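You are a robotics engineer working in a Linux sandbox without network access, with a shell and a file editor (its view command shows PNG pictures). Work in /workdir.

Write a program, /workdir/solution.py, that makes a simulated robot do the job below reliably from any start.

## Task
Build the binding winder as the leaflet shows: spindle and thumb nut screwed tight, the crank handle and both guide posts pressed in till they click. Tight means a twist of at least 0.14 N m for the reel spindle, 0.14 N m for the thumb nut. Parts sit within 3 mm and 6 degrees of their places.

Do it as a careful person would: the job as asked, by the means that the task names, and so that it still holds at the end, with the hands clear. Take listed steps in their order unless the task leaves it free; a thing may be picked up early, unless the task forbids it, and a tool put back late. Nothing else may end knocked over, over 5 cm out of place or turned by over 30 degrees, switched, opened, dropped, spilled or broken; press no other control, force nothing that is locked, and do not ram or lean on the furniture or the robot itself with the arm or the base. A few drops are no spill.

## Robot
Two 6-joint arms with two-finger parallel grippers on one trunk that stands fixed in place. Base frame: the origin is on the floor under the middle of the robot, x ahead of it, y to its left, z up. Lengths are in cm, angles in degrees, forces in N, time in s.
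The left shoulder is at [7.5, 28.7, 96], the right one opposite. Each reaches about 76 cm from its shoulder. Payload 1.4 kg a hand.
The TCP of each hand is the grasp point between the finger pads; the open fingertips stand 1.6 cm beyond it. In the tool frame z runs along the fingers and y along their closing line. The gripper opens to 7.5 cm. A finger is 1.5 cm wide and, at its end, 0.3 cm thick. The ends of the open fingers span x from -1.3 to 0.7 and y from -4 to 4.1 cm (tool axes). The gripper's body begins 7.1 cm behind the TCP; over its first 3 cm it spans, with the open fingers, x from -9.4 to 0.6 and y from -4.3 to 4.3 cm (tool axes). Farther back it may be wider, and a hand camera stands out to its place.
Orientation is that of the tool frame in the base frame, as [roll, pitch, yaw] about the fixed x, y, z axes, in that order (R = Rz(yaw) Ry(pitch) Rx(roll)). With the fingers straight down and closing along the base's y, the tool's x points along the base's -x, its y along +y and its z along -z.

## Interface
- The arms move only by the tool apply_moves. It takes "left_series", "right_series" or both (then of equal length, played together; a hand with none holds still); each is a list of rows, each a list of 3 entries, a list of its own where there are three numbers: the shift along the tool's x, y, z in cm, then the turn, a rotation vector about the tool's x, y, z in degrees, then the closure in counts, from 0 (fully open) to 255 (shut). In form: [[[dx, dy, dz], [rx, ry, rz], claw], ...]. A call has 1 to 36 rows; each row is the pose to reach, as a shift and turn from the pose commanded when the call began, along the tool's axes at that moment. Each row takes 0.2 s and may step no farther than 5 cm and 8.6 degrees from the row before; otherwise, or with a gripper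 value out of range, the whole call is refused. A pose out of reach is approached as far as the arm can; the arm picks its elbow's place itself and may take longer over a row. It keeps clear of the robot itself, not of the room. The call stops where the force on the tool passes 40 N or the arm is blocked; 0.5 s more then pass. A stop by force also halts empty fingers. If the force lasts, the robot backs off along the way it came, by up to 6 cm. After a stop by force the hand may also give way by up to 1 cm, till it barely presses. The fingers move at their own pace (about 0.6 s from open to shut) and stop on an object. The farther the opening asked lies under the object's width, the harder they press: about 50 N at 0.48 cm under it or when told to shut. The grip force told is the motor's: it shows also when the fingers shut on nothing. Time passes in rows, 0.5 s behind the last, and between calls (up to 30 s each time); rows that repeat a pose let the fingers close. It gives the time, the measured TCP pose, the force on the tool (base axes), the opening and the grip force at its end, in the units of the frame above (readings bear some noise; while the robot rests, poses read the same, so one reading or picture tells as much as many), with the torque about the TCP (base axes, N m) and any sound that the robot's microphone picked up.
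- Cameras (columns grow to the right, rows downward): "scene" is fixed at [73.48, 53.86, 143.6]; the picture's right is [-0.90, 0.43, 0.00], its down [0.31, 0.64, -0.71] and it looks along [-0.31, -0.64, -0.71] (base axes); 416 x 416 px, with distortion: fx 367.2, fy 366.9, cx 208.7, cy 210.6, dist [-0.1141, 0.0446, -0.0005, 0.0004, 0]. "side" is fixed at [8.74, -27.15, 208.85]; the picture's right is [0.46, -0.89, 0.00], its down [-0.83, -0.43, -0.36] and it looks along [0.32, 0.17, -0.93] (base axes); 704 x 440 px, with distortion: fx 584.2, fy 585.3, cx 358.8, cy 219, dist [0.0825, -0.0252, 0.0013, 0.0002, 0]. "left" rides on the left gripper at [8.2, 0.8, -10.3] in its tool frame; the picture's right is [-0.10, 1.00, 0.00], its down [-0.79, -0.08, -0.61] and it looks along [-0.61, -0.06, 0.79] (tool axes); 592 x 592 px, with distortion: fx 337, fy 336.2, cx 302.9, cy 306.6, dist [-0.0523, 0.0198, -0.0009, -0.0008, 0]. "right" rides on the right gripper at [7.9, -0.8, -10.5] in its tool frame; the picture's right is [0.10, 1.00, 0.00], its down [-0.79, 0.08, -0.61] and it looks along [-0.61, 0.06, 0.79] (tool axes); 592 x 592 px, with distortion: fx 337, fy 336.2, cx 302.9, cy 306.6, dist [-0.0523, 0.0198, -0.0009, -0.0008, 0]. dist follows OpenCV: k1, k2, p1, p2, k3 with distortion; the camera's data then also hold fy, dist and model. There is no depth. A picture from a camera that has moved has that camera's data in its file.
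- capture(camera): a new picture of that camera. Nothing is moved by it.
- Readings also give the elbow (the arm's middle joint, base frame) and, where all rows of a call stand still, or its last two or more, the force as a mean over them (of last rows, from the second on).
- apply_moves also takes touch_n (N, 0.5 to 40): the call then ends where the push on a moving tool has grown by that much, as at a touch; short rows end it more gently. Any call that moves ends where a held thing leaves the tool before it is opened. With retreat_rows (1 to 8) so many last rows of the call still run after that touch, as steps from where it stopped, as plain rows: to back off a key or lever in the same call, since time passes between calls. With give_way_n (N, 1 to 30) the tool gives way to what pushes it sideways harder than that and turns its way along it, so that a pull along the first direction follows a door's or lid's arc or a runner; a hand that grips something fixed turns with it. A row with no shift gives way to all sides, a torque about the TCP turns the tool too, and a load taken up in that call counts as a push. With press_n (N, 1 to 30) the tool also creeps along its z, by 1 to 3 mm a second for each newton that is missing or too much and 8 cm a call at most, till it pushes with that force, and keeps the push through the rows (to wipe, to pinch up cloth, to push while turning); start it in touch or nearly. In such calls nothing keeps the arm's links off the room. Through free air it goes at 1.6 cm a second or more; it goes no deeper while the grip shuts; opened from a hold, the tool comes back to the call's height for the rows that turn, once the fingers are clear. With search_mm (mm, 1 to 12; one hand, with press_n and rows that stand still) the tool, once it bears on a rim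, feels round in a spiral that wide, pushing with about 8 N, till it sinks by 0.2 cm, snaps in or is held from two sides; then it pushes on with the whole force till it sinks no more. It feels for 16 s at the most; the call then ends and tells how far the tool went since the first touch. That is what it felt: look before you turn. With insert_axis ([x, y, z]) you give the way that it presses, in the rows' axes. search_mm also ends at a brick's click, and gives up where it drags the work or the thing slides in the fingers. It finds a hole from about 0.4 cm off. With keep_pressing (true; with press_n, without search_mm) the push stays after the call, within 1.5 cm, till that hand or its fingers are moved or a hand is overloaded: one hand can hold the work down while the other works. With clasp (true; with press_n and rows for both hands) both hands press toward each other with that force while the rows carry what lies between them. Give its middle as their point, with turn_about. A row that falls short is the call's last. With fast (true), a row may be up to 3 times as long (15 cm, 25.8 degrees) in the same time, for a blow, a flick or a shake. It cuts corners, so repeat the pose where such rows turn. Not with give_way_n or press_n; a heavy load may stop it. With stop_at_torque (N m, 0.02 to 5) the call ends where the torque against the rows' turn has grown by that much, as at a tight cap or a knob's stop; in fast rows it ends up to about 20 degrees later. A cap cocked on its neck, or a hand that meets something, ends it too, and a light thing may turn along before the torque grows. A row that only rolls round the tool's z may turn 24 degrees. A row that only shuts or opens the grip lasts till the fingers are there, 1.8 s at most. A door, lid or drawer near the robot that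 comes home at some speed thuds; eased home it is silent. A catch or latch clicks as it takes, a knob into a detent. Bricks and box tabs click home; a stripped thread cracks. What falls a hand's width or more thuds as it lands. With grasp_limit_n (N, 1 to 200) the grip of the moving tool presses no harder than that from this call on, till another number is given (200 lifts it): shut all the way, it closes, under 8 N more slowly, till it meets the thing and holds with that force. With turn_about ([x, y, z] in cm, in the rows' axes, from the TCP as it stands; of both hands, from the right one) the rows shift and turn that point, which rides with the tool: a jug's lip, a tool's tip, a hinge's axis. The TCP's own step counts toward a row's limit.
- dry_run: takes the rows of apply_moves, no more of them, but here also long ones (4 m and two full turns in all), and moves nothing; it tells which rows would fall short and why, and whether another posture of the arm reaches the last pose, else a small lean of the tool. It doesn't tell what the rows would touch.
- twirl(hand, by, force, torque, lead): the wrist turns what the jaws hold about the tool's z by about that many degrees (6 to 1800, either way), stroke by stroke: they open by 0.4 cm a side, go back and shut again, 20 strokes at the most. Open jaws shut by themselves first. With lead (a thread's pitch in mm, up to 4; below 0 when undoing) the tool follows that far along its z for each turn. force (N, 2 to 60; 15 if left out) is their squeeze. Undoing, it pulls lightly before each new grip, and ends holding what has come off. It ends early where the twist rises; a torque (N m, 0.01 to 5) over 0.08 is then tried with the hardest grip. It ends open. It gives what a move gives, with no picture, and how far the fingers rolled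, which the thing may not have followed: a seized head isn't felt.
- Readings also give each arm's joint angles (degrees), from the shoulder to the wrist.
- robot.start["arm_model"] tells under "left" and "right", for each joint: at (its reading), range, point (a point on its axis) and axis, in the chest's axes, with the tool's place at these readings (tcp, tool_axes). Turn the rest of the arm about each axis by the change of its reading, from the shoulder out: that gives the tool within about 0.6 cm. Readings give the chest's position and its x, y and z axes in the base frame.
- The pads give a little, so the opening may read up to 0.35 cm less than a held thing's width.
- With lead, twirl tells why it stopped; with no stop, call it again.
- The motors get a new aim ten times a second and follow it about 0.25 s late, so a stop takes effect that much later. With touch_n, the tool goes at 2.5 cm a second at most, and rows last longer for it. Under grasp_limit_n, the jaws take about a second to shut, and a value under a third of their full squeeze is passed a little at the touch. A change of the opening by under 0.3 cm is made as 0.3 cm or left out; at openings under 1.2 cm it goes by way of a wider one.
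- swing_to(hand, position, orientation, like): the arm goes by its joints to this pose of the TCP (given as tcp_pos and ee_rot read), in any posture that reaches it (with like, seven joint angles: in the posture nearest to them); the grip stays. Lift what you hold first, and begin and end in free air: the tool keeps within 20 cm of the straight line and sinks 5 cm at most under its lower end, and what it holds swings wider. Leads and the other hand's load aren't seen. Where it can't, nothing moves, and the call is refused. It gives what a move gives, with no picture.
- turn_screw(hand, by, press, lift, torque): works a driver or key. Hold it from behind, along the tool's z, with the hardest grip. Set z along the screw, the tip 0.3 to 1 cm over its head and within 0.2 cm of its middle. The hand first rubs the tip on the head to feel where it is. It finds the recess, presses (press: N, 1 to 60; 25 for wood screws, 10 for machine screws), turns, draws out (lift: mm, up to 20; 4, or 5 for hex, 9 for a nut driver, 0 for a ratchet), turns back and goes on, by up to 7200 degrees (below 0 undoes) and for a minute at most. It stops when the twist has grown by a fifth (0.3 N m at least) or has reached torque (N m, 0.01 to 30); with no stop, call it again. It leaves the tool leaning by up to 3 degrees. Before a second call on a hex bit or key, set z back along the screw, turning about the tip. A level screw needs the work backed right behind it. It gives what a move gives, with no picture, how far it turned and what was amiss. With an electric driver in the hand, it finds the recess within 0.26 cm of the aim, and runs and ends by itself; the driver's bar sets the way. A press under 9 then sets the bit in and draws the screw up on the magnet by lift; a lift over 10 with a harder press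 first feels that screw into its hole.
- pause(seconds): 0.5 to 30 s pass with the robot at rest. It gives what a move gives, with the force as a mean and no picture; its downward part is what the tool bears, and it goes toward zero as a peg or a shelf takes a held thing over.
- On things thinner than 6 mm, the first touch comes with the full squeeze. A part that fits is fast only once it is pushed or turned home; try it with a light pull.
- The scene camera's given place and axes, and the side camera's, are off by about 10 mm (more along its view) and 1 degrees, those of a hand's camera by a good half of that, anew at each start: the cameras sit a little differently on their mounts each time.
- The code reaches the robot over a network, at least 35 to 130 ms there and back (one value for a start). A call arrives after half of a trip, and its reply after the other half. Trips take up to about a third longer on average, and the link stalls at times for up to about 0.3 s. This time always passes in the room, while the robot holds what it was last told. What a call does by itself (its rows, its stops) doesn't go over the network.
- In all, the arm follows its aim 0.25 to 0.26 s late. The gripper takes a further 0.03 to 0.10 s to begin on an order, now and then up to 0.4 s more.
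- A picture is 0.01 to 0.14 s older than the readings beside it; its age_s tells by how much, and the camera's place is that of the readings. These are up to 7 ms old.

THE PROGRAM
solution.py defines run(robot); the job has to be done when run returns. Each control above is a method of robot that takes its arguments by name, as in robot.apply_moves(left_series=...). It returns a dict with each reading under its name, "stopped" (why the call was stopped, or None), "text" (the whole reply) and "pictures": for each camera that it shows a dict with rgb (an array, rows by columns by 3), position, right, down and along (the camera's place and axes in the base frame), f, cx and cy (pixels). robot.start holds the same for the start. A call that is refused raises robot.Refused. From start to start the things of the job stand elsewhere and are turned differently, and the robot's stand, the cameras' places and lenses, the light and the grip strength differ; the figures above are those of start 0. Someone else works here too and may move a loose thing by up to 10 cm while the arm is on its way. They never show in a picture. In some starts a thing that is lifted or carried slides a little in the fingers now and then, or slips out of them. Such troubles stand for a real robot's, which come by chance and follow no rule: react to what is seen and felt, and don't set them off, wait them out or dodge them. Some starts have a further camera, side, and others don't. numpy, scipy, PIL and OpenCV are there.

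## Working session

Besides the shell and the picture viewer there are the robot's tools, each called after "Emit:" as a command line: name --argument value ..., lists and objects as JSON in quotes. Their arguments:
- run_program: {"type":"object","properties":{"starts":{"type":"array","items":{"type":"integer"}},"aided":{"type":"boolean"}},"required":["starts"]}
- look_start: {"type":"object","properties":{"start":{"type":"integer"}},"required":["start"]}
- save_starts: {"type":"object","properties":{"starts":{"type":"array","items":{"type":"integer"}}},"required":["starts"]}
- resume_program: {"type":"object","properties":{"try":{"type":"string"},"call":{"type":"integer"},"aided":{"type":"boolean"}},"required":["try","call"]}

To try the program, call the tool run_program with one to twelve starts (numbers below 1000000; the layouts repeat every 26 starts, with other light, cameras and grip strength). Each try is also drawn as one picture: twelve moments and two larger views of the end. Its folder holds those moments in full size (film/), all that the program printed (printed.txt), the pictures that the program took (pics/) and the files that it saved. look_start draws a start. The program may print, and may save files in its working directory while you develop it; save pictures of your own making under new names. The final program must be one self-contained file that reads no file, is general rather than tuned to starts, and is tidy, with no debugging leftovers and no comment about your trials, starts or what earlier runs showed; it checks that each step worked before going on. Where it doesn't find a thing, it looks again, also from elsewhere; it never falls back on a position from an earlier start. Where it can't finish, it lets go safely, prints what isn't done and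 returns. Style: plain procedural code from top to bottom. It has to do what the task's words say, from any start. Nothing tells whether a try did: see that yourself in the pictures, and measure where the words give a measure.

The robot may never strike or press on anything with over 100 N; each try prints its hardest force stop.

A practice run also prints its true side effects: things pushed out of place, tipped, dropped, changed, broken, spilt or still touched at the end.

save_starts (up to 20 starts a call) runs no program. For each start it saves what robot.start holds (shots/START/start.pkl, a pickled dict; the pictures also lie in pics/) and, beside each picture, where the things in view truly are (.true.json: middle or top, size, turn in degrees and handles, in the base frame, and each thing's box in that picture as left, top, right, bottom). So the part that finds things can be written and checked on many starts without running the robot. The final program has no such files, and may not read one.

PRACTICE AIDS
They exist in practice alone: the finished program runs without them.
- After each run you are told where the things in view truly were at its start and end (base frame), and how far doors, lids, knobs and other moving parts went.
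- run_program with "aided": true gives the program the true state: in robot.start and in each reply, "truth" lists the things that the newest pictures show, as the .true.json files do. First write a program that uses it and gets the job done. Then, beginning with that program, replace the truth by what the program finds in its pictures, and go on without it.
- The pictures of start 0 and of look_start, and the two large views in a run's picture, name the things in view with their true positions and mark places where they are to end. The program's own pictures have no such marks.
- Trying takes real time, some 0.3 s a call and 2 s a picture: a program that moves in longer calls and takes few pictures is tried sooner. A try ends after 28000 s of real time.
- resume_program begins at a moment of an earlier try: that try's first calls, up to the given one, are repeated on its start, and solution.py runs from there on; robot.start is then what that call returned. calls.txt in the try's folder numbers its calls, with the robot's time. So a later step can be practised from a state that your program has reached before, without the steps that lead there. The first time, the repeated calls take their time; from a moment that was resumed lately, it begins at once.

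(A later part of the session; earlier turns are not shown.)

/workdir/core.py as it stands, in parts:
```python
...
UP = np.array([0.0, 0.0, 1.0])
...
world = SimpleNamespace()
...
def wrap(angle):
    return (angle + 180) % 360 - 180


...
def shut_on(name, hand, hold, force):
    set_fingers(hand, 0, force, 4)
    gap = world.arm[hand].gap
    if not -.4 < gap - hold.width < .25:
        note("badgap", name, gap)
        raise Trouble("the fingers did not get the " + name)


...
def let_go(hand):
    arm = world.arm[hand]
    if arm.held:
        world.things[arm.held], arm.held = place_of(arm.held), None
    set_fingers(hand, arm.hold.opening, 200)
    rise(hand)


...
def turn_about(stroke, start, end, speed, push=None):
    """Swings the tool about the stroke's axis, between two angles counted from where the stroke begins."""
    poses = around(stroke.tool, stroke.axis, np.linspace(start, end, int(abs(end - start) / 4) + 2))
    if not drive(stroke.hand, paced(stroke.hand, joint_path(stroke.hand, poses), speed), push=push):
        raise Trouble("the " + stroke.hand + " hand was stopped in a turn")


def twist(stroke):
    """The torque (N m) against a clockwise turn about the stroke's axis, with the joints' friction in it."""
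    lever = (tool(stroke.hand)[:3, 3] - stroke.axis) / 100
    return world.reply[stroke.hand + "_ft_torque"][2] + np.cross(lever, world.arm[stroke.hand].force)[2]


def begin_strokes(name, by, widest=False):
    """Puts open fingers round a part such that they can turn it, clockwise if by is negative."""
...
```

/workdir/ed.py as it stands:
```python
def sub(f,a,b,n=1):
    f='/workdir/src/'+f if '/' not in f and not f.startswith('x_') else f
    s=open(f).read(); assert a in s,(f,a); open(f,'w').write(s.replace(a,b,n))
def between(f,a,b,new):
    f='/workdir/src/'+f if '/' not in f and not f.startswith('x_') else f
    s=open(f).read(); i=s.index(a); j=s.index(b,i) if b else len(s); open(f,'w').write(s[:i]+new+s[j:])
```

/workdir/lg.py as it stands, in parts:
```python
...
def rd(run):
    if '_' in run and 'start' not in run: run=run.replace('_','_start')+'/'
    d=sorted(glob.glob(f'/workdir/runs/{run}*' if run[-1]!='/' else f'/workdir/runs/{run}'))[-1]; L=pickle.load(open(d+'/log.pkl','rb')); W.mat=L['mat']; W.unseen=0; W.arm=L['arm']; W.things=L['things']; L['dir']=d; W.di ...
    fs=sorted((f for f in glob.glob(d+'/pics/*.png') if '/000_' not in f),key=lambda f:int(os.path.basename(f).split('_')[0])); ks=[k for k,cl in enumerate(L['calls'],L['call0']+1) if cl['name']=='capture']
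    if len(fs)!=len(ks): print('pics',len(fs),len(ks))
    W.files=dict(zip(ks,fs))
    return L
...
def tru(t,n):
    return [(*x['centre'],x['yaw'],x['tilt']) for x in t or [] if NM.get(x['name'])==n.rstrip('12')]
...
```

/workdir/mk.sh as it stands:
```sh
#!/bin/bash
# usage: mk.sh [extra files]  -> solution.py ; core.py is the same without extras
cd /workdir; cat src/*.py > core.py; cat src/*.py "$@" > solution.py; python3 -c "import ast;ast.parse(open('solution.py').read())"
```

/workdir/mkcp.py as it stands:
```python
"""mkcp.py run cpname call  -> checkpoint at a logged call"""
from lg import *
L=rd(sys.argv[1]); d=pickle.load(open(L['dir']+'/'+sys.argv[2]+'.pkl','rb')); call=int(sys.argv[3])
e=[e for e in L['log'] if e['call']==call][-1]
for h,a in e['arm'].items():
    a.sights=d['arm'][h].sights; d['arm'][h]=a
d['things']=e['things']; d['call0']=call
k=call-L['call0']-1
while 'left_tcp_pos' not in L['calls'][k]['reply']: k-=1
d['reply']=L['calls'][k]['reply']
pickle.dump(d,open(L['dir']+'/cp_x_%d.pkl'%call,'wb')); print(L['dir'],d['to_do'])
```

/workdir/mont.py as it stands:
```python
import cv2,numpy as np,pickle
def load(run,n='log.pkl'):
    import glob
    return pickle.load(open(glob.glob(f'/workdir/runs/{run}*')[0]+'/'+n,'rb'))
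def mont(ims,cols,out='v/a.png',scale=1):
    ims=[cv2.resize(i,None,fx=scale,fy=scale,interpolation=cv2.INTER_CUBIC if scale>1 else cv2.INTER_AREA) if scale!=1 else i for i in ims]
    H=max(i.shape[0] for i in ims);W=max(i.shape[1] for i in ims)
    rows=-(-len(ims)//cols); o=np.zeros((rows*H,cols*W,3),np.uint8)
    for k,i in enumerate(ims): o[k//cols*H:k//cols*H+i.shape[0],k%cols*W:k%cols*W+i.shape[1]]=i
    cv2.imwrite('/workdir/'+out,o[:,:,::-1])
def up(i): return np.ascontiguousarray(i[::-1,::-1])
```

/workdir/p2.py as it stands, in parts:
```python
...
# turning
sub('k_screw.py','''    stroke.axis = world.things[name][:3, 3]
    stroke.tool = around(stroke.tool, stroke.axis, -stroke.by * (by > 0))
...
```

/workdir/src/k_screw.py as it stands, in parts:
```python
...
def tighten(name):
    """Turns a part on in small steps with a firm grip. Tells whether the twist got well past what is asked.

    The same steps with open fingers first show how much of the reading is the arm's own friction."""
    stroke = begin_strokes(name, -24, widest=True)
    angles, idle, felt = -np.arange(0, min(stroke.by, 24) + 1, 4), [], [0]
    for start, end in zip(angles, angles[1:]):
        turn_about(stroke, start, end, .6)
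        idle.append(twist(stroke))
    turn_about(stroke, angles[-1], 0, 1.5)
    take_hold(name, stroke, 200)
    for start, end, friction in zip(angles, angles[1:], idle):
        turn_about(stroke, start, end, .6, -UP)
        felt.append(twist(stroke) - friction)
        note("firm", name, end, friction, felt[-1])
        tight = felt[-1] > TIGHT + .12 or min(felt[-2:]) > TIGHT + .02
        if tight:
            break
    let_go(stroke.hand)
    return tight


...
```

```bash
cd /workdir && python3 lg.py 032_34 t 566 640 guess,base,carrier; sed -i "s#^RESUME = .*#RESUME = None#" x_dbg.py; ./mk.sh x_dbg.py; cat > t34.py <<'EOF'
from lg import *
import collections
for run in sys.argv[1:]:
    L=rd(run); out=[]
    for e in L['log']:
        w=e['text'].split()
        if w[0]=='press': out.append(w[1][0]+w[1][-1]+':'+w[2]+('*' if "'%s'"%w[1] in e['text'] else ''))
        if w[0] in('STOP','jam'): out.append('['+str(e['call'])+' '+' '.join(w[:2])+' '+' '.join(w[8:12])+']')
        if w[0]=='firm': out.append(w[1][0]+w[-1])
    print(run,*out)
EOF
python3 t34.py 031_26 031_27 031_28 031_30 031_32 031_33 031_34 031_35 031_36 031_37 031_38 031_39
```

```text
pics 30 29
570 confirm crank .52 [-.4 .66 -5.03 .22 .05 -.05] T(48.7 -26.0 75.1 153 84)
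570 find_in crank .70 T(48.7 -26.0 75.1 153 84)
570 plan crank right 85.00 2.40 3.40 True 1.56
573 approach crank .85 True [.01 . -.01 -.03 -.01 .] T(48.7 -26.0 75.1 153 84)
575 at crank [-.17 .04 .16 .01 -.04 .08]
578 sight crank .00 .78 [-.04 .25 .51 .03 .02 .03] 1.73 T(48.7 -26.0 77.9 155 84)
581 sight crank .00 .72 [-.01 .21 .09 -.02 .02 .03] 1.73 T(56.8 -7.5 91.6 -151 2)
585 sight crank .00 .67 [-.04 .03 .46 -.01 .01 .01] 1.73 T(56.5 -7.4 90.0 -151 2)
588 home crank [.06 1.11 .89] T(56.7 -7.2 89.6 -150 1)
591 sight crank .00 .77 [-.03 -.49 .5 .16 -.01 -.13] 1.73 T(56.6 -7.3 88.6 -151 2)
591 rim crank .72 .10 [.1 .06 .81] [1.2 -1.2 3.1] T(56.6 -7.3 88.6 -151 2)
592 press crank 17 {'crank'} [.12 -.12 .6] T(56.5 -7.2 88.4 -151 2)
598 inspect crank .73 [.03 .07 .18] T(56.6 -7.1 88.5 -150 0)
598 socket -.42
598 DONE crank T(56.6 -7.1 88.5 -150 0)
600 confirm post1 .87 [. -. .01 -.04 -.01 -.] T(43.2 -17.3 80.3 -90 0) T(43.2 -21.5 80.3 -90 0)
600 plan post1 right 50.00 9.30 3.00 True .66
603 approach post1 .90 True [.05 -.01 . -. .01 -.01] T(43.2 -17.3 80.3 -90 0) T(43.2 -21.5 80.3 -90 0)
605 at post1 [-.04 .18 .02 -.04 -. .]
608 sight post1 .00 .90 [-.2 -.99 .24 -.1 .03 .12] 1.27 T(43.2 -17.3 80.3 -90 0) T(43.2 -21.6 83.3 -90 0)
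610 sight post1 .00 .86 [.02 -.62 -.02 -.06 -.01 .06] 1.27 T(43.2 -17.3 80.3 -90 0) T(59.3 7.9 84.9 -70 1)
614 sight post1 .00 .83 [.06 1.73 -.08 .16 -.02 -.2] 1.27 T(43.2 -17.3 80.3 -90 0) T(59.2 7.8 83.5 -70 2)
620 home post1 [.15 1.68 1.21] T(43.2 -17.3 80.3 -90 0) T(59.4 8.0 83.1 -70 1)
621 rim post1 1.20 .10 [.5 1.01 .99] [3.3 2.2 6.4] T(43.2 -17.3 80.3 -90 0) T(59.4 8.0 82.4 -70 2)
622 rim post1 1.20 .20 [.4 .77 .54] [8.5 6.3 -1.] T(43.2 -17.3 80.3 -90 0) T(59.3 7.9 82.0 -70 2)
624 press post1 17 {'crank'} [.41 .16 .67] T(43.2 -17.3 80.3 -90 0) T(59.3 7.9 81.5 -70 2)
625 press post1 23 {'crank', 'post1'} [.26 .03 .09] T(43.2 -17.3 80.3 -90 0) T(59.3 7.9 81.4 -70 2)
631 inspect post1 .82 [.06 .03 .2] T(43.2 -17.3 80.3 -90 0) T(59.2 7.8 81.4 -70 0)
631 DONE post1 T(43.2 -17.3 80.3 -90 0) T(59.2 7.8 81.4 -70 0)
633 confirm post2 .73 [-.01 -.01 -.01 .03 -.02 -.] T(43.2 -17.3 80.3 -90 0) T(59.2 7.8 81.4 -70 0)
633 plan post2 left 40.00 9.30 3.00 True .24
636 approach post2 .75 True [.02 .02 . -.01 -.03 .] T(43.2 -17.3 80.3 -90 0) T(59.2 7.8 81.4 -70 0)
639 at post2 [.05 -.09 .21 -.05 .02 .09]
031_26 [91 STOP left can't take that pose] s0.23 s0.24 n0.20 n0.25 ck:17* p1:17 p1:23* p2:17*
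031_27 s0.26 [231 jam spacer 2.4 10.2]] n0.19 n0.26 ck:17* p1:17 p1:23* p2:17 p2:23*
031_28 [63 STOP right the held thing left] s0.23 s0.25 n0.25 n0.25 ck:17* p1:17 p1:23* p2:17 p2:23*
031_30 s0.21 s0.28 n0.65 ck:17* p1:17 p1:23* p2:17 p2:23*
031_32 [87 STOP right can't take that pose] s0.30 n0.24 n0.23 ck:17* p1:17 p1:23* p2:17 p2:23*
031_33 s0.28 n0.22 n0.22 ck:17* p1:17 p1:23* p2:17*
031_34 s0.26 s0.26 n0.26 ck:17 ck:23 [610 STOP right the arm was blocked;] ck:30 ck:17 ck:23 [664 STOP right the arm was blocked;] ck:30 ck:17 ck:23* p1:17 p1:23* p2:17*
031_35 s0.16 s0.24 n0.15 n0.24 n0.26 ck:17 ck:23* p1:17 p1:23* p2:17 p2:23*
031_36 [205 STOP right can't take that pose] [212 STOP right can't take that pose] s0.22 s0.26 [320 jam roll 4.8]] n0.51 ck:17* p1:17 p1:23* p2:17 p2:23*
031_37 s0.20 s0.21 n0.22 n0.28 ck:17 ck:23* p1:17* p2:17*
031_38 s0.20 s0.19 n0.18 n0.22 ck:17* p1:17 p1:23* p2:17 p2:23*
031_39 [83 STOP right the held thing left] s0.15 s0.04 s0.24 s0.21 n0.24 n0.20 ck:17* p1:17 p1:23* p2:17 p2:23*
```

```bash
cd /workdir; python3 lg.py 031_38 t 40 520 +firm,stroke,strokes | cut -c1-100 | tail -45
```

```text
80 strokes spindle right 5.00 1.20 190.00 -2215.00 T(46.7 -7.5 83.8 133 0)
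87 stroke spindle -184.58 .09 T(46.7 -7.5 83.8 -49 0)
93 stroke spindle -184.58 .08 T(46.7 -7.5 83.7 129 0)
98 stroke spindle -184.58 .06 T(46.7 -7.5 83.6 -54 0)
104 stroke spindle -184.58 .08 T(46.7 -7.5 83.6 121 0)
110 stroke spindle -184.58 .09 T(46.7 -7.5 83.5 -63 0)
115 stroke spindle -184.58 .10 T(46.7 -7.5 83.5 114 0)
120 stroke spindle -184.58 .09 T(46.7 -7.5 83.4 -68 0)
126 stroke spindle -184.58 .06 T(46.7 -7.5 83.3 111 0)
132 stroke spindle -184.58 .04 T(46.7 -7.5 83.3 -70 0)
138 stroke spindle -184.58 .08 T(46.7 -7.5 83.2 108 0)
144 stroke spindle -184.58 .12 T(46.7 -7.5 83.1 -75 0)
149 stroke spindle -184.58 .18 T(46.7 -7.5 83.1 147 0)
155 strokes spindle right 55.00 3.60 30.00 -24 T(46.7 -7.5 83.1 147 0)
170 firm spindle -4 .10 .20 T(46.7 -7.5 83.1 143 0)
171 firm spindle -8 .10 .19 T(46.7 -7.5 83.1 140 0)
309 strokes cream right 17.50 2.80 10.00 -9.98 T(46.7 -7.5 86.5 -81 0)
315 stroke cream -9.98 .08 T(46.7 -7.5 86.5 -90 0)
352 strokes nut right 5.00 2.95 190.00 -2215.00 T(46.7 -7.5 89.4 -11 0)
359 stroke nut -184.58 .07 T(46.7 -7.5 89.3 166 0)
364 stroke nut -184.58 .11 T(46.7 -7.5 89.3 -17 0)
371 stroke nut -184.58 .09 T(46.7 -7.5 89.2 160 0)
377 stroke nut -184.58 .10 T(46.7 -7.5 89.1 -24 0)
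382 stroke nut -184.58 .10 T(46.7 -7.5 89.1 151 0)
388 stroke nut -184.58 .08 T(46.7 -7.5 89.0 -34 0)
394 stroke nut -184.58 .13 T(46.7 -7.5 88.9 142 0)
399 stroke nut -184.58 .04 T(46.7 -7.5 88.9 -41 0)
404 stroke nut -184.58 .08 T(46.7 -7.5 88.8 137 0)
412 stroke nut -184.58 .06 T(46.7 -7.5 88.7 -46 0)
418 stroke nut -184.58 .08 T(46.7 -7.5 88.7 132 0)
424 stroke nut -184.58 .23 T(46.7 -7.5 88.6 4 0)
430 strokes nut right 17.50 2.95 30.00 -24 T(46.7 -7.5 88.6 4 0)
443 firm nut -4 .06 .18 T(46.7 -7.5 88.6 1 0)
444 firm nut -8 .08 .22 T(46.7 -7.5 88.6 -2 0)
```

```bash
cd /workdir && cat > t35.py <<'EOF'
from lg import *
for run in sys.argv[1:]:
    L=rd(run); out=[]; by=None; last=None
    for e in L['log']:
        w=e['text'].split()
        if w[0]=='strokes' and w[-1]=='-24':
            t=tru(e['truth'],w[1]); b=tru(e['truth'],'base'); y0=t[0][3]; b0=b[0][3] if b else None
            out.append('| %s %s p%d w%s last%s:'%(w[1][0],w[2][0],float(w[3]),w[4][:3],last))
        if w[0]=='stroke': last=w[-1].replace('0.','.')
        if w[0]=='firm':
            t=tru(e['truth'],w[1]); b=tru(e['truth'],'base')
            out.append('%d/%s=%s(%s)'%(c.wrap(y0-t[0][3]),'%d'%c.wrap(b0-b[0][3]) if b and b0 is not None else '?',w[-1].replace('0.','.'),w[-2].replace('0.','.')))
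    print(run,*out)
EOF
python3 t35.py 031_26 031_27 031_28 031_30 031_32 031_33 031_34 031_35 031_36 031_37 031_38 031_39 029_0 029_18 029_20 029_21 029_22 029_23 029_24 029_25 029_29 029_31 029_43; python3 - <<'EOF'
import pickle
L=pickle.load(open('/workdir/runs/031_start38/log.pkl','rb'))
print([t for t in L['calls'][170]['reply']['truth'] if t['name'] in('reel spindle','winder base')])
print(L['calls'][170]['reply'].keys())
EOF
```

```text
031_26 | s r p55 w3.6 last.27: 3/0=.23(.06) 7/0=.24(.07) | n r p35 w2.9 last.35: 1/0=.20(.11) 1/0=.25(.05)
031_27 | s r p55 w3.6 last.18: 3/0=.26(.04) | n r p30 w2.9 last.19: 4/0=.19(.06) 7/0=.26(.03)
031_28 | s r p55 w3.6 last.19: 3/0=.23(.04) 7/0=.25(.07) | n l p52 w2.9 last.20: 3/0=.25(.05) 7/0=.25(.07)
031_30 | s r p55 w3.6 last.15: 4/0=.21(.07) 8/0=.28(.05) | n r p17 w2.9 last.14: 0/0=.65(.06)
031_32 | s r p55 w3.6 last.21: 3/0=.30(.05) | n l p32 w2.9 last.20: 3/0=.24(.08) 7/0=.23(.08)
031_33 | s r p55 w3.6 last.23: 3/0=.28(.07) | n l p37 w2.9 last.18: 3/0=.22(.06) 7/0=.22(.12)
031_34 | s r p55 w3.6 last.20: 3/0=.26(.06) 7/0=.26(.04) | n r p42 w2.9 last.16: 2/0=.26(.04)
031_35 | s l p60 w3.6 last.17: 3/0=.16(.11) 7/0=.24(.07) | n l p62 w2.9 last.25: 0/0=.15(.09) 3/0=.24(.06) 6/0=.26(.04)
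031_36 | s r p55 w3.6 last.11: 4/0=.22(.07) 8/0=.26(.08) | n r p42 w2.9 last.22: 0/0=.51(.10)
031_37 | s r p55 w3.6 last.15: 4/0=.20(.07) 8/0=.21(.05) | n r p22 w2.9 last.21: 3/0=.22(.03) 7/0=.28(.04)
031_38 | s r p55 w3.6 last.18: 4/0=.20(.10) 7/0=.19(.10) | n r p17 w2.9 last.23: 3/0=.18(.06) 6/0=.22(.08)
031_39 | s r p55 w3.6 last.15: 3/0=.15(.11) 3/0=.04(.10) 6/0=.24(.07) 10/0=.21(.10) | n l p20 w2.9 last.11: 1/0=.24(.04) 5/0=.20(.04)
029_0 | s r p55 w3.6 last.19: 3/0=.29(.05) | n r p37 w2.9 last.26: 3/0=.35(.01)
029_18 | s l p55 w3.6 last.20: 2/0=.20(.08) 7/0=.21(.07) | n r p52 w2.9 last.22: 3/0=.18(.11) 7/0=.23(.09)
029_20 | s r p55 w3.6 last.22: 3/0=.25(.07) 8/0=.25(.05) | n r p27 w2.9 last.24: 3/0=.24(.07) 7/0=.22(.10)
029_21 | s r p55 w3.6 last.20: 3/0=.30(.02) | n r p30 w2.9 last.17: 2/0=.20(.06) 6/0=.29(.04)
029_22 | s r p55 w3.6 last.15: 3/0=.18(.06) 7/0=.22(.07) | n r p40 w2.9 last.11: 3/0=.13(.12) 7/0=.17(.09) 11/0=.22(.09)
029_23 | s r p55 w3.6 last.19: 2/0=.28(.07) | n l p32 w2.9 last.20: 3/0=.23(.05) 6/0=.29(.04)
029_24 | s r p55 w3.6 last.11: 3/0=.19(.09) 7/0=.18(.06) | n l p45 w2.9 last.36: 2/0=.26(.07)
029_25 | s r p55 w3.6 last.16: 3/0=.22(.10) 7/0=.20(.08) | n l p40 w2.9 last.21: 3/0=.26(.06) 6/0=.19(.06)
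029_29 | s r p55 w3.6 last.14: 3/-1=.22(.07) 7/-1=.28(.06) | n l p40 w2.9 last.18: 3/0=.20(.09) 7/0=.24(.05)
029_31 | s r p55 w3.6 last.14: 2/0=.16(.05) 5/1=.19(.09) | n r p15 w2.9 last.21: 3/0=.29(.06)
029_43 | s r p55 w3.6 last.20: 3/0=.24(.08) 6/0=.24(.08) | n l p22 w2.9 last.25: 0/0=.61(.05)
[{'name': 'reel spindle', 'centre': [46.7, -7.5, 83.1], 'size': [3.6, 3.6, 12.0], 'yaw': 140.0, 'tilt': 0, 'foot_top_z': [77.1, 89.1]}, {'name': 'winder base', 'centre': [46.7, -3.0, 76.3], 'size': [26.0, 13.6, 4.1], 'yaw': -90.0, 'tilt': 0, 'foot_top_z': [74.3, 78.4]}]
dict_keys(['stopped', 'clock', 'left_tcp_pos', 'left_ee_rot', 'left_force', 'left_ft_torque', 'left_finger_gap', 'left_grasp_force', 'left_joint angles', 'left_elbow', 'right_tcp_pos', 'right_ee_rot', 'right_force', 'right_ft_torque', 'right_finger_gap', 'right_grasp_force', 'right_joint angles', 'right_elbow', "right joints allow a turn about the tool's z of", 'chest position', 'chest axes', 'truth'])
```

```bash
cd /workdir && cat > t36.py <<'EOF'
from lg import *
for run in sys.argv[1:]:
    L=rd(run); print(run)
    es=[e for e in L['log'] if e['text'].split()[:2]==['firm','nut']]
    h=[e for e in L['log'] if e['text'].split()[:2]==['strokes','nut']][-1]['text'].split()[2]
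    for k in range(es[0]['call']-3,es[-1]['call']+2):
        r=L['calls'][k-1]['reply']; t=r['truth']
        print(k,r[h+'_finger_gap'],r[h+'_grasp_force'],r[h+'_force'],r[h+'_ft_torque'],r[h+'_ee_rot'],r.get('heard',''),[x[3] for n in('nut','spindle','cream','base') for x in tru(t,n)])
    print('spindle yaw:',[(e['call'],x[3]) for e in L['log'] if e['text'].split()[0] in('DONE',) or e['text'].split()[:2]==['strokes','nut'] for x in tru(e['truth'],'spindle')])
EOF
python3 t36.py 031_30 031_36 029_43 031_38 031_35
```

```text
031_30
418 4.6 0.1 [-2.4, -2.3, -0.3] [0.02, 0.02, 0.04] [178.9, 18.3, -156.2]  [162.0, -108.0, -93.0, -90.0]
419 4.6 0.1 [-6.4, -2.1, -1.4] [-0.03, -0.03, -0.04] [179.0, 18.2, -132.6]  [162.0, -108.0, -93.0, -90.0]
420 2.85 51.2 [-1.8, -1.3, 1.2] [-0.06, -0.07, -0.04] [178.6, 18.0, -132.4]  [162.0, -108.0, -93.0, -90.0]
421 2.87 50.9 [6.4, 2.1, 2.5] [0.14, 0.16, 0.7] [179.1, 18.5, -132.8]  [162.0, -108.0, -93.0, -90.0]
422 4.56 0.1 [3.5, 2.1, 0.5] [0.03, 0.02, 0.03] [179.1, 17.9, -136.5]  [162.0, -108.0, -93.0, -90.0]
spindle yaw: [(173, -103.0), (207, -103.0), (237, -103.0), (272, -103.0), (311, -103.0), (337, -103.0), (408, -108.0), (427, -108.0), (472, -108.0), (515, -108.0), (543, -108.0)]
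031_36
504 4.6 0.1 [-5.5, -3.5, -0.8] [0.02, -0.06, 0.07] [177.3, 42.6, -171.0]  [-178.0, -80.0, -101.0, -93.0]
505 4.6 0.0 [-8.4, -1.8, -1.4] [0.0, -0.07, -0.07] [177.3, 42.8, -147.3]  [-178.0, -80.0, -101.0, -93.0]
506 2.88 53.2 [-7.0, -1.6, -0.2] [0.0, -0.09, -0.08] [177.1, 42.5, -147.0]  [-177.0, -80.0, -101.0, -93.0]
507 2.88 53.1 [8.4, 0.6, 1.8] [0.05, 0.22, 0.58] [177.8, 43.1, -148.5]  [-178.0, -80.0, -101.0, -93.0]
508 4.58 0.0 [6.3, 1.2, 0.8] [-0.03, 0.08, 0.07] [177.7, 42.4, -151.2]  [-178.0, -80.0, -101.0, -93.0]
spindle yaw: [(238, -75.0), (269, -75.0), (301, -75.0), (329, -75.0), (369, -75.0), (395, -75.0), (494, -80.0), (513, -80.0), (579, -80.0), (610, -80.0), (640, -80.0)]
029_43
438 4.59 0.0 [-4.0, 1.9, -1.3] [0.01, -0.03, 0.04] [179.5, 24.1, 135.2]  [-3.0, 168.0, -98.0, -92.0]
439 4.59 0.1 [-3.2, 2.9, -0.9] [-0.05, -0.01, -0.06] [-179.7, 24.2, 159.3]  [-3.0, 168.0, -98.0, -92.0]
440 2.85 53.4 [-5.5, 5.9, 0.1] [-0.13, -0.09, -0.08] [-179.9, 24.0, 159.6]  [-3.0, 168.0, -98.0, -92.0]
441 2.85 53.6 [5.0, -4.7, 1.6] [0.18, -0.01, 0.65] [-179.3, 24.6, 159.4]  [-3.0, 168.0, -98.0, -92.0]
442 4.55 0.1 [4.3, -3.9, 1.3] [0.04, 0.0, 0.01] [-179.7, 24.4, 155.4]  [-3.0, 168.0, -98.0, -92.0]
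spindle yaw: [(170, 174.0), (202, 174.0), (231, 174.0), (262, 174.0), (315, 174.0), (345, 174.0), (428, 168.0), (447, 168.0), (509, 168.0), (536, 168.0), (570, 168.0)]
031_38
440 4.59 0.1 [0.3, -0.1, -1.7] [0.04, -0.04, 0.07] [179.0, 18.0, -156.2]  [4.0, 139.0, -91.0, -90.0]
441 4.59 0.1 [-6.2, -3.6, -1.4] [-0.02, -0.09, -0.04] [179.0, 17.9, -132.8]  [4.0, 139.0, -91.0, -90.0]
442 2.83 51.5 [-5.3, -2.3, 0.0] [0.01, -0.12, -0.09] [178.6, 17.8, -132.8]  [4.0, 139.0, -91.0, -90.0]
443 2.83 51.5 [2.1, 0.8, -0.7] [0.09, 0.05, 0.24] [178.9, 18.1, -135.4]  [1.0, 139.0, -91.0, -90.0]
444 2.83 51.8 [4.3, 1.1, 0.3] [0.09, 0.03, 0.29] [179.0, 17.9, -139.0]  [-2.0, 139.0, -91.0, -90.0]
445 4.54 0.0 [3.7, 1.1, 0.6] [0.01, 0.03, 0.09] [179.0, 17.8, -140.7]  [-2.0, 139.0, -91.0, -90.0]
spindle yaw: [(177, 140.0), (213, 140.0), (243, 140.0), (280, 140.0), (321, 140.0), (352, 140.0), (430, 139.0), (450, 139.0), (483, 139.0), (511, 139.0), (542, 139.0)]
031_35
599 4.59 0.1 [-9.1, 3.2, 0.2] [-0.04, -0.07, 0.09] [-178.8, 57.0, 148.3]  [-122.0, -134.0, -91.0, -91.0]
600 4.59 0.1 [-8.2, 4.6, 0.5] [-0.04, -0.07, -0.09] [176.8, 58.1, 168.1]  [-122.0, -134.0, -91.0, -91.0]
601 2.86 59.2 [-8.6, 5.7, 0.3] [-0.13, -0.2, -0.27] [176.8, 57.9, 168.2]  [-122.0, -134.0, -91.0, -91.0]
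602 2.82 59.0 [7.8, -5.9, 0.4] [0.1, 0.09, 0.2] [177.8, 58.3, 165.7]  [-122.0, -134.0, -91.0, -91.0]
603 2.82 59.0 [8.7, -5.2, 0.5] [0.06, 0.13, 0.28] [178.6, 58.1, 162.7]  [-125.0, -135.0, -92.0, -91.0]
604 2.79 58.6 [3.3, -3.0, 0.2] [-0.09, -0.15, 0.29] [179.1, 57.7, 159.5]  [-128.0, -136.0, -93.0, -91.0]
605 4.59 0.1 [3.9, -2.8, -0.5] [-0.06, -0.05, 0.06] [178.9, 57.7, 158.2]  [-128.0, -136.0, -93.0, -91.0]
spindle yaw: [(219, -135.0), (264, -135.0), (293, -135.0), (324, -135.0), (367, -135.0), (409, -134.0), (589, -134.0), (610, -136.0), (643, -136.0), (673, -136.0), (706, -136.0)]
```

```bash
cd /workdir && python3 lg.py 031_38 t 149 156 guess; python3 mkcp.py 031_38 $(basename runs/031_start38/cp_spindle_*.pkl .pkl) 155; cat > x_e.py <<'EOF'


def resumed():
    name = "spindle"
    stroke = begin_strokes(name, -190)
    turn_about(stroke, 0, -130, 3)
    for firm in (0, 1):
        angles = np.r_[np.arange(-130, -49, 5), np.arange(-55, -116, -5), np.arange(-118, -160, -3)]
        if firm:
            shut_on(name, stroke.hand, stroke.hold, 200)
        out = []
        for a, b in zip(angles, angles[1:]):
            turn_about(stroke, a, b, .6, -UP)
            y = [t for t in world.truth if t['name'] == 'reel spindle'][0]['yaw']
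            out.append('%d:%d=%.2f' % (b, y, twist(stroke)))
            if twist(stroke) > .55:
                break
        print(*out)
        if not firm:
            turn_about(stroke, b, -130, 1)
    let_go(stroke.hand)
EOF
sed -i "s#^RESUME = .*#RESUME = '031_start38/cp_x_155'#" x_dbg.py; ./mk.sh x_dbg.py x_e.py
```

```text
149 stroke spindle -184.58 .18 T(46.7 -7.5 83.1 147 0)
155 base .89 [-. -. .02 .02 . .] [True, True]
155 inspect spindle .79 [.04 .1 .34] T(46.7 -7.5 83.1 147 0)
155 strokes spindle right 55.00 3.60 30.00 -24 T(46.7 -7.5 83.1 147 0)
/workdir/runs/031_start38/ ['spindle', 'spacer', 'teal', 'roll', 'cream', 'nut', 'crank', 'post1', 'post2']
```

Emit:
resume_program --try "031_start38" --call 155 --aided true

```text
start 38: the program ran to its end; ended at 727 s after 95 calls; force stops 0; side effects: none; picture: runs/033_start38/film.png
truly, at the start (base frame, cm): spacer ring middle [37.7, 26.3, 74.7], turned -137.0 degrees; teal reel flange middle [53.4, 28.9, 75.1], turned 120.0 degrees; pink binding roll middle [29.6, 0.9, 77.2], turned -78.0 degrees; cream reel flange middle [48.1, -37.2, 75.5], turned -116.0 degrees; reel spindle middle [59.4, -4.4, 75.5], turned -5.0 degrees; thumb nut middle [27.0, -19.8, 75.0], turned -50.0 degrees; crank handle middle [36.0, -42.7, 74.8], turned -45.0 degrees; guide post middle [33.2, -22.3, 80.3], turned -90.0 degrees; guide post middle [33.2, -26.5, 80.3], turned -90.0 degrees; post block middle [33.2, -26.5, 75.2], turned -90.0 degrees; blue class mat middle [43.2, -3.0, 74.1], turned -90.0 degrees; winder base middle [46.7, -3.0, 76.3], turned -90.0 degrees
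truly, at the end (base frame, cm): spacer ring middle [37.7, 26.3, 74.7], turned -137.0 degrees; teal reel flange middle [53.4, 28.9, 75.1], turned 120.0 degrees; pink binding roll middle [29.6, 0.9, 77.2], turned -78.0 degrees; cream reel flange middle [48.1, -37.2, 75.5], turned -116.0 degrees; reel spindle middle [46.7, -7.5, 83.1], turned 139.0 degrees; thumb nut middle [27.0, -19.8, 75.0], turned -50.0 degrees; crank handle middle [36.0, -42.7, 74.8], turned -45.0 degrees; guide post middle [33.2, -22.3, 80.3], turned -90.0 degrees; guide post middle [33.2, -26.5, 80.3], turned -90.0 degrees; winder base middle [46.7, -3.0, 76.3], turned -90.0 degrees; blue class mat middle [43.2, -3.0, 74.1], turned -90.0 degrees; post block middle [33.2, -26.5, 75.2], turned -90.0 degrees; leaflet middle [74.9, -3.4, 87.3], turned -85.0 degrees
-125:147=-0.06 -120:147=-0.06 -115:147=-0.03 -110:147=-0.04 -105:147=-0.03 -100:147=-0.05 -95:147=-0.01 -90:147=-0.03 -85:147=-0.05 -80:147=-0.03 -75:147=-0.06 -70:147=-0.04 -65:147=-0.02 -60:147=-0.05 -55:147=-0.08 -50:147=-0.01 -55:147=0.03 -60:147=0.04 -65:147=0.03 -70:147=0.06 -75:147=0.04 -80:147=0.05 -85:147=0.03 -90:147=0.05 -95:147=0.04 -100:147=0.04 -105:147=0.03 -110:147=0.08 -115:147=0.05 -118:147=0.05 -121:147=0.04 -124:147=0.06 -127:147=0.03 -130:147=0.05 -133:147=0.06 -136:147=0.05 -139:147=0.06 -142:147=0.01 -145:147=0.06 -148:147=0.05 -151:147=0.04 -154:147=0.05 -157:147=0.02
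-125:150=-0.17 -120:155=-0.15 -115:160=-0.11 -110:165=-0.07 -105:170=-0.10 -100:175=-0.08 -95:180=-0.08 -90:-175=-0.09 -85:-170=-0.10 -80:-165=-0.08 -75:-160=-0.12 -70:-155=-0.05 -65:-151=-0.05 -60:-145=-0.09 -55:-141=-0.07 -50:-136=-0.06 -55:-140=0.06 -60:-144=0.09 -65:-150=0.11 -70:-154=0.07 -75:-160=0.06 -80:-164=0.07 -85:-169=0.09 -90:-174=0.07 -95:-179=0.08 -100:176=0.05 -105:171=0.12 -110:166=0.07 -115:161=0.08 -118:158=0.10 -121:156=0.11 -124:153=0.20 -127:150=0.21 -130:148=0.23 -133:145=0.29 -136:143=0.26 -139:142=0.24 -142:140=0.28 -145:139=0.29 -148:139=0.26 -151:139=0.22 -154:139=0.18 -157:139=0.20
```

```bash
cd /workdir && python3 - <<'EOF'
from ed import *
sub('k_screw.py','begin_strokes(name, -24, widest=True)','begin_strokes(name, -18, widest=True)')
sub('k_screw.py','-np.arange(0, min(stroke.by, 24) + 1, 4)','-np.arange(0, min(stroke.by, 18) + 1, 3)')
EOF
cat > x_e.py <<'EOF'


real_press, SEEN = press_home, set()


def press_home(name, hand):
    if name in SEEN:
        real_press(name, hand)
    SEEN.add(name)
EOF
sed -i "s#^RESUME = .*#RESUME = '031_start34/cp_crank_566'#" x_dbg.py; ./mk.sh x_dbg.py x_e.py
```

```text
(no output)
```

Emit:
resume_program --try "031_start34" --call 566 --aided true

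```text
start 34: the program ran to its end; ended at 1970 s after 156 calls; force stops 0; side effects: none; picture: runs/034_start34/film.png
truly, at the start (base frame, cm): spacer ring middle [42.3, -2.1, 74.7], turned -3.0 degrees; teal reel flange middle [63.9, 23.5, 75.1], turned 19.0 degrees; pink binding roll middle [42.8, 12.1, 77.2], turned 139.0 degrees; cream reel flange middle [60.1, -31.9, 75.5], turned 95.0 degrees; reel spindle middle [51.4, -17.3, 75.5], turned 17.0 degrees; thumb nut middle [66.7, -7.5, 75.0], turned 93.0 degrees; crank handle middle [48.7, -26.0, 75.1], turned 153.0 degrees; guide post middle [43.2, -17.3, 80.3], turned -90.0 degrees; guide post middle [43.2, -21.5, 80.3], turned -90.0 degrees; post block middle [43.2, -21.5, 75.2], turned -90.0 degrees; blue class mat middle [53.2, 2.0, 74.1], turned -90.0 degrees; winder base middle [56.7, 2.0, 76.3], turned -90.0 degrees
truly, at the end (base frame, cm): teal reel flange middle [56.6, -2.6, 80.7], turned -1.0 degrees; pink binding roll middle [56.6, -2.7, 83.2], turned 119.0 degrees; cream reel flange middle [56.6, -2.6, 86.5], turned -90.0 degrees; thumb nut middle [56.6, -2.7, 88.6], turned 131.0 degrees; crank handle middle [56.7, -7.1, 88.5], turned -152.0 degrees; guide post middle [54.2, 11.9, 81.4], turned -59.0 degrees; guide post middle [59.2, 7.8, 81.4], turned -71.0 degrees; post block middle [43.2, -21.3, 75.2], turned -90.0 degrees
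[] None
```

```bash
cd /workdir && python3 lg.py 034_34 t 566 790 guess,base,carrier,sight,confirm | cut -c1-120; sed -i "s#^RESUME = .*#RESUME = None#" x_dbg.py; ./mk.sh x_dbg.py
```

```text
pics 45 44
570 find_in crank .48 T(48.7 -26.0 75.1 153 84)
580 find_in crank .58 T(48.7 -26.0 75.1 153 84)
584 find_in crank .69 T(48.7 -26.0 75.1 153 84)
584 plan crank right 85.00 2.40 3.40 True 1.56
586 approach crank .86 True [.02 -. -.06 -.04 -.01 .] T(48.7 -26.0 75.1 153 84)
589 at crank [-. -.01 .2 -.04 .02 -.1]
601 home crank [.09 1.06 .36] T(56.6 -7.2 89.5 -151 2)
604 rim crank .72 .10 [.22 .33 .45] [.2 -.3 3.] T(56.7 -7.2 89.0 -152 3)
610 inspect crank .74 [.01 .17 .13] T(56.7 -7.2 88.6 -152 0)
610 plan crank right 40.00 2.40 3.40 True .22
613 approach crank .59 True [-. .01 -. -.02 .01 -.] T(56.7 -7.2 88.6 -152 0)
615 at crank [-.07 .32 .05 .02 -.01 -.04]
617 press crank 17 set() [.06 .14 .17] T(56.7 -7.2 88.5 -152 0)
618 press crank 23 {'crank'} [.09 .04 .27] T(56.7 -7.2 88.4 -152 0)
624 inspect crank .80 [.03 .07 .18] T(56.7 -7.1 88.5 -152 0)
624 socket -1.31
624 DONE crank T(56.7 -7.1 88.5 -152 0)
626 plan post1 right 50.00 9.30 3.00 True .65
629 approach post1 .91 True [.04 -.01 . -. .01 -.01] T(43.2 -17.3 80.3 -90 0) T(43.2 -21.5 80.3 -90 0)
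632 at post1 [-.1 .39 -.02 -.02 .01 -.03]
647 home post1 [.11 1.56 1.13] T(43.2 -17.3 80.3 -90 0) T(59.4 7.9 82.9 -70 1)
648 rim post1 1.20 .10 [.65 1.09 1.3] [1. .2 2.7] T(43.2 -17.3 80.3 -90 0) T(59.8 8.0 82.6 -71 1)
649 rim post1 1.20 .20 [.06 .51 .27] [8.3 6.9 -.5] T(43.2 -17.3 80.3 -90 0) T(59.2 7.8 81.8 -71 1)
656 inspect post1 .82 [.02 .14 .08] T(43.2 -17.3 80.3 -90 0) T(59.2 7.8 81.5 -70 0)
656 plan post1 left 40.00 9.30 3.00 True .21
659 approach post1 .85 True [-.08 -.03 . -.01 .02 -.01] T(43.2 -17.3 80.3 -90 0) T(59.2 7.8 81.5 -70 0)
662 at post1 [.28 .6 .04 -.04 -. .06]
664 press post1 17 {'crank'} [.05 .16 .08] T(43.2 -17.3 80.3 -90 0) T(59.2 7.8 81.5 -71 0)
665 press post1 23 {'post1', 'crank'} [.04 .03 .09] T(43.2 -17.3 80.3 -90 0) T(59.2 7.8 81.4 -71 0)
671 inspect post1 .78 [.03 .01 .23] T(43.2 -17.3 80.3 -90 0) T(59.2 7.8 81.4 -71 0)
671 DONE post1 T(43.2 -17.3 80.3 -90 0) T(59.2 7.8 81.4 -71 0)
673 plan post2 left 40.00 9.30 3.00 True .24
676 approach post2 .79 True [-.01 .04 -. -.01 -.03 -.] T(43.2 -17.3 80.3 -90 0) T(59.2 7.8 81.4 -71 0)
678 at post2 [.06 .04 .1 .09 .04 .07]
694 home post2 [.15 1.66 1.36] T(54.5 11.8 83.0 -59 1) T(59.2 7.8 81.4 -71 0)
695 rim post2 1.20 .10 [.04 .58 .29] [-.4 .7 2.1] T(54.2 11.9 81.9 -59 0) T(59.2 7.8 81.4 -71 0)
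702 inspect post2 .78 [.04 .09 .06] T(54.2 11.8 81.5 -59 0) T(59.2 7.8 81.4 -71 0)
702 plan post2 left 25.00 9.30 3.00 True .10
705 approach post2 .92 True [-.01 -.01 . .01 . -.] T(54.2 11.8 81.5 -59 0) T(59.2 7.8 81.4 -71 0)
707 at post2 [.03 .63 .11 -.13 .04 -.06]
709 press post2 17 {'post1', 'crank'} [.07 .08 .21] T(54.2 11.8 81.5 -59 0) T(59.2 7.8 81.4 -71 0)
710 press post2 23 {'post2', 'post1', 'crank'} [.02 -.03 .21] T(54.2 11.9 81.4 -59 0) T(59.2 7.8 81.4 -71 0)
716 inspect post2 .89 [. .01 .02] T(54.2 11.9 81.4 -59 0) T(59.2 7.8 81.4 -71 0)
716 DONE post2 T(54.2 11.9 81.4 -59 0) T(59.2 7.8 81.4 -71 0)
720 inspect crank .80 [.02 .04 .31] T(56.7 -7.1 88.5 -152 0)
720 socket -1.18
```

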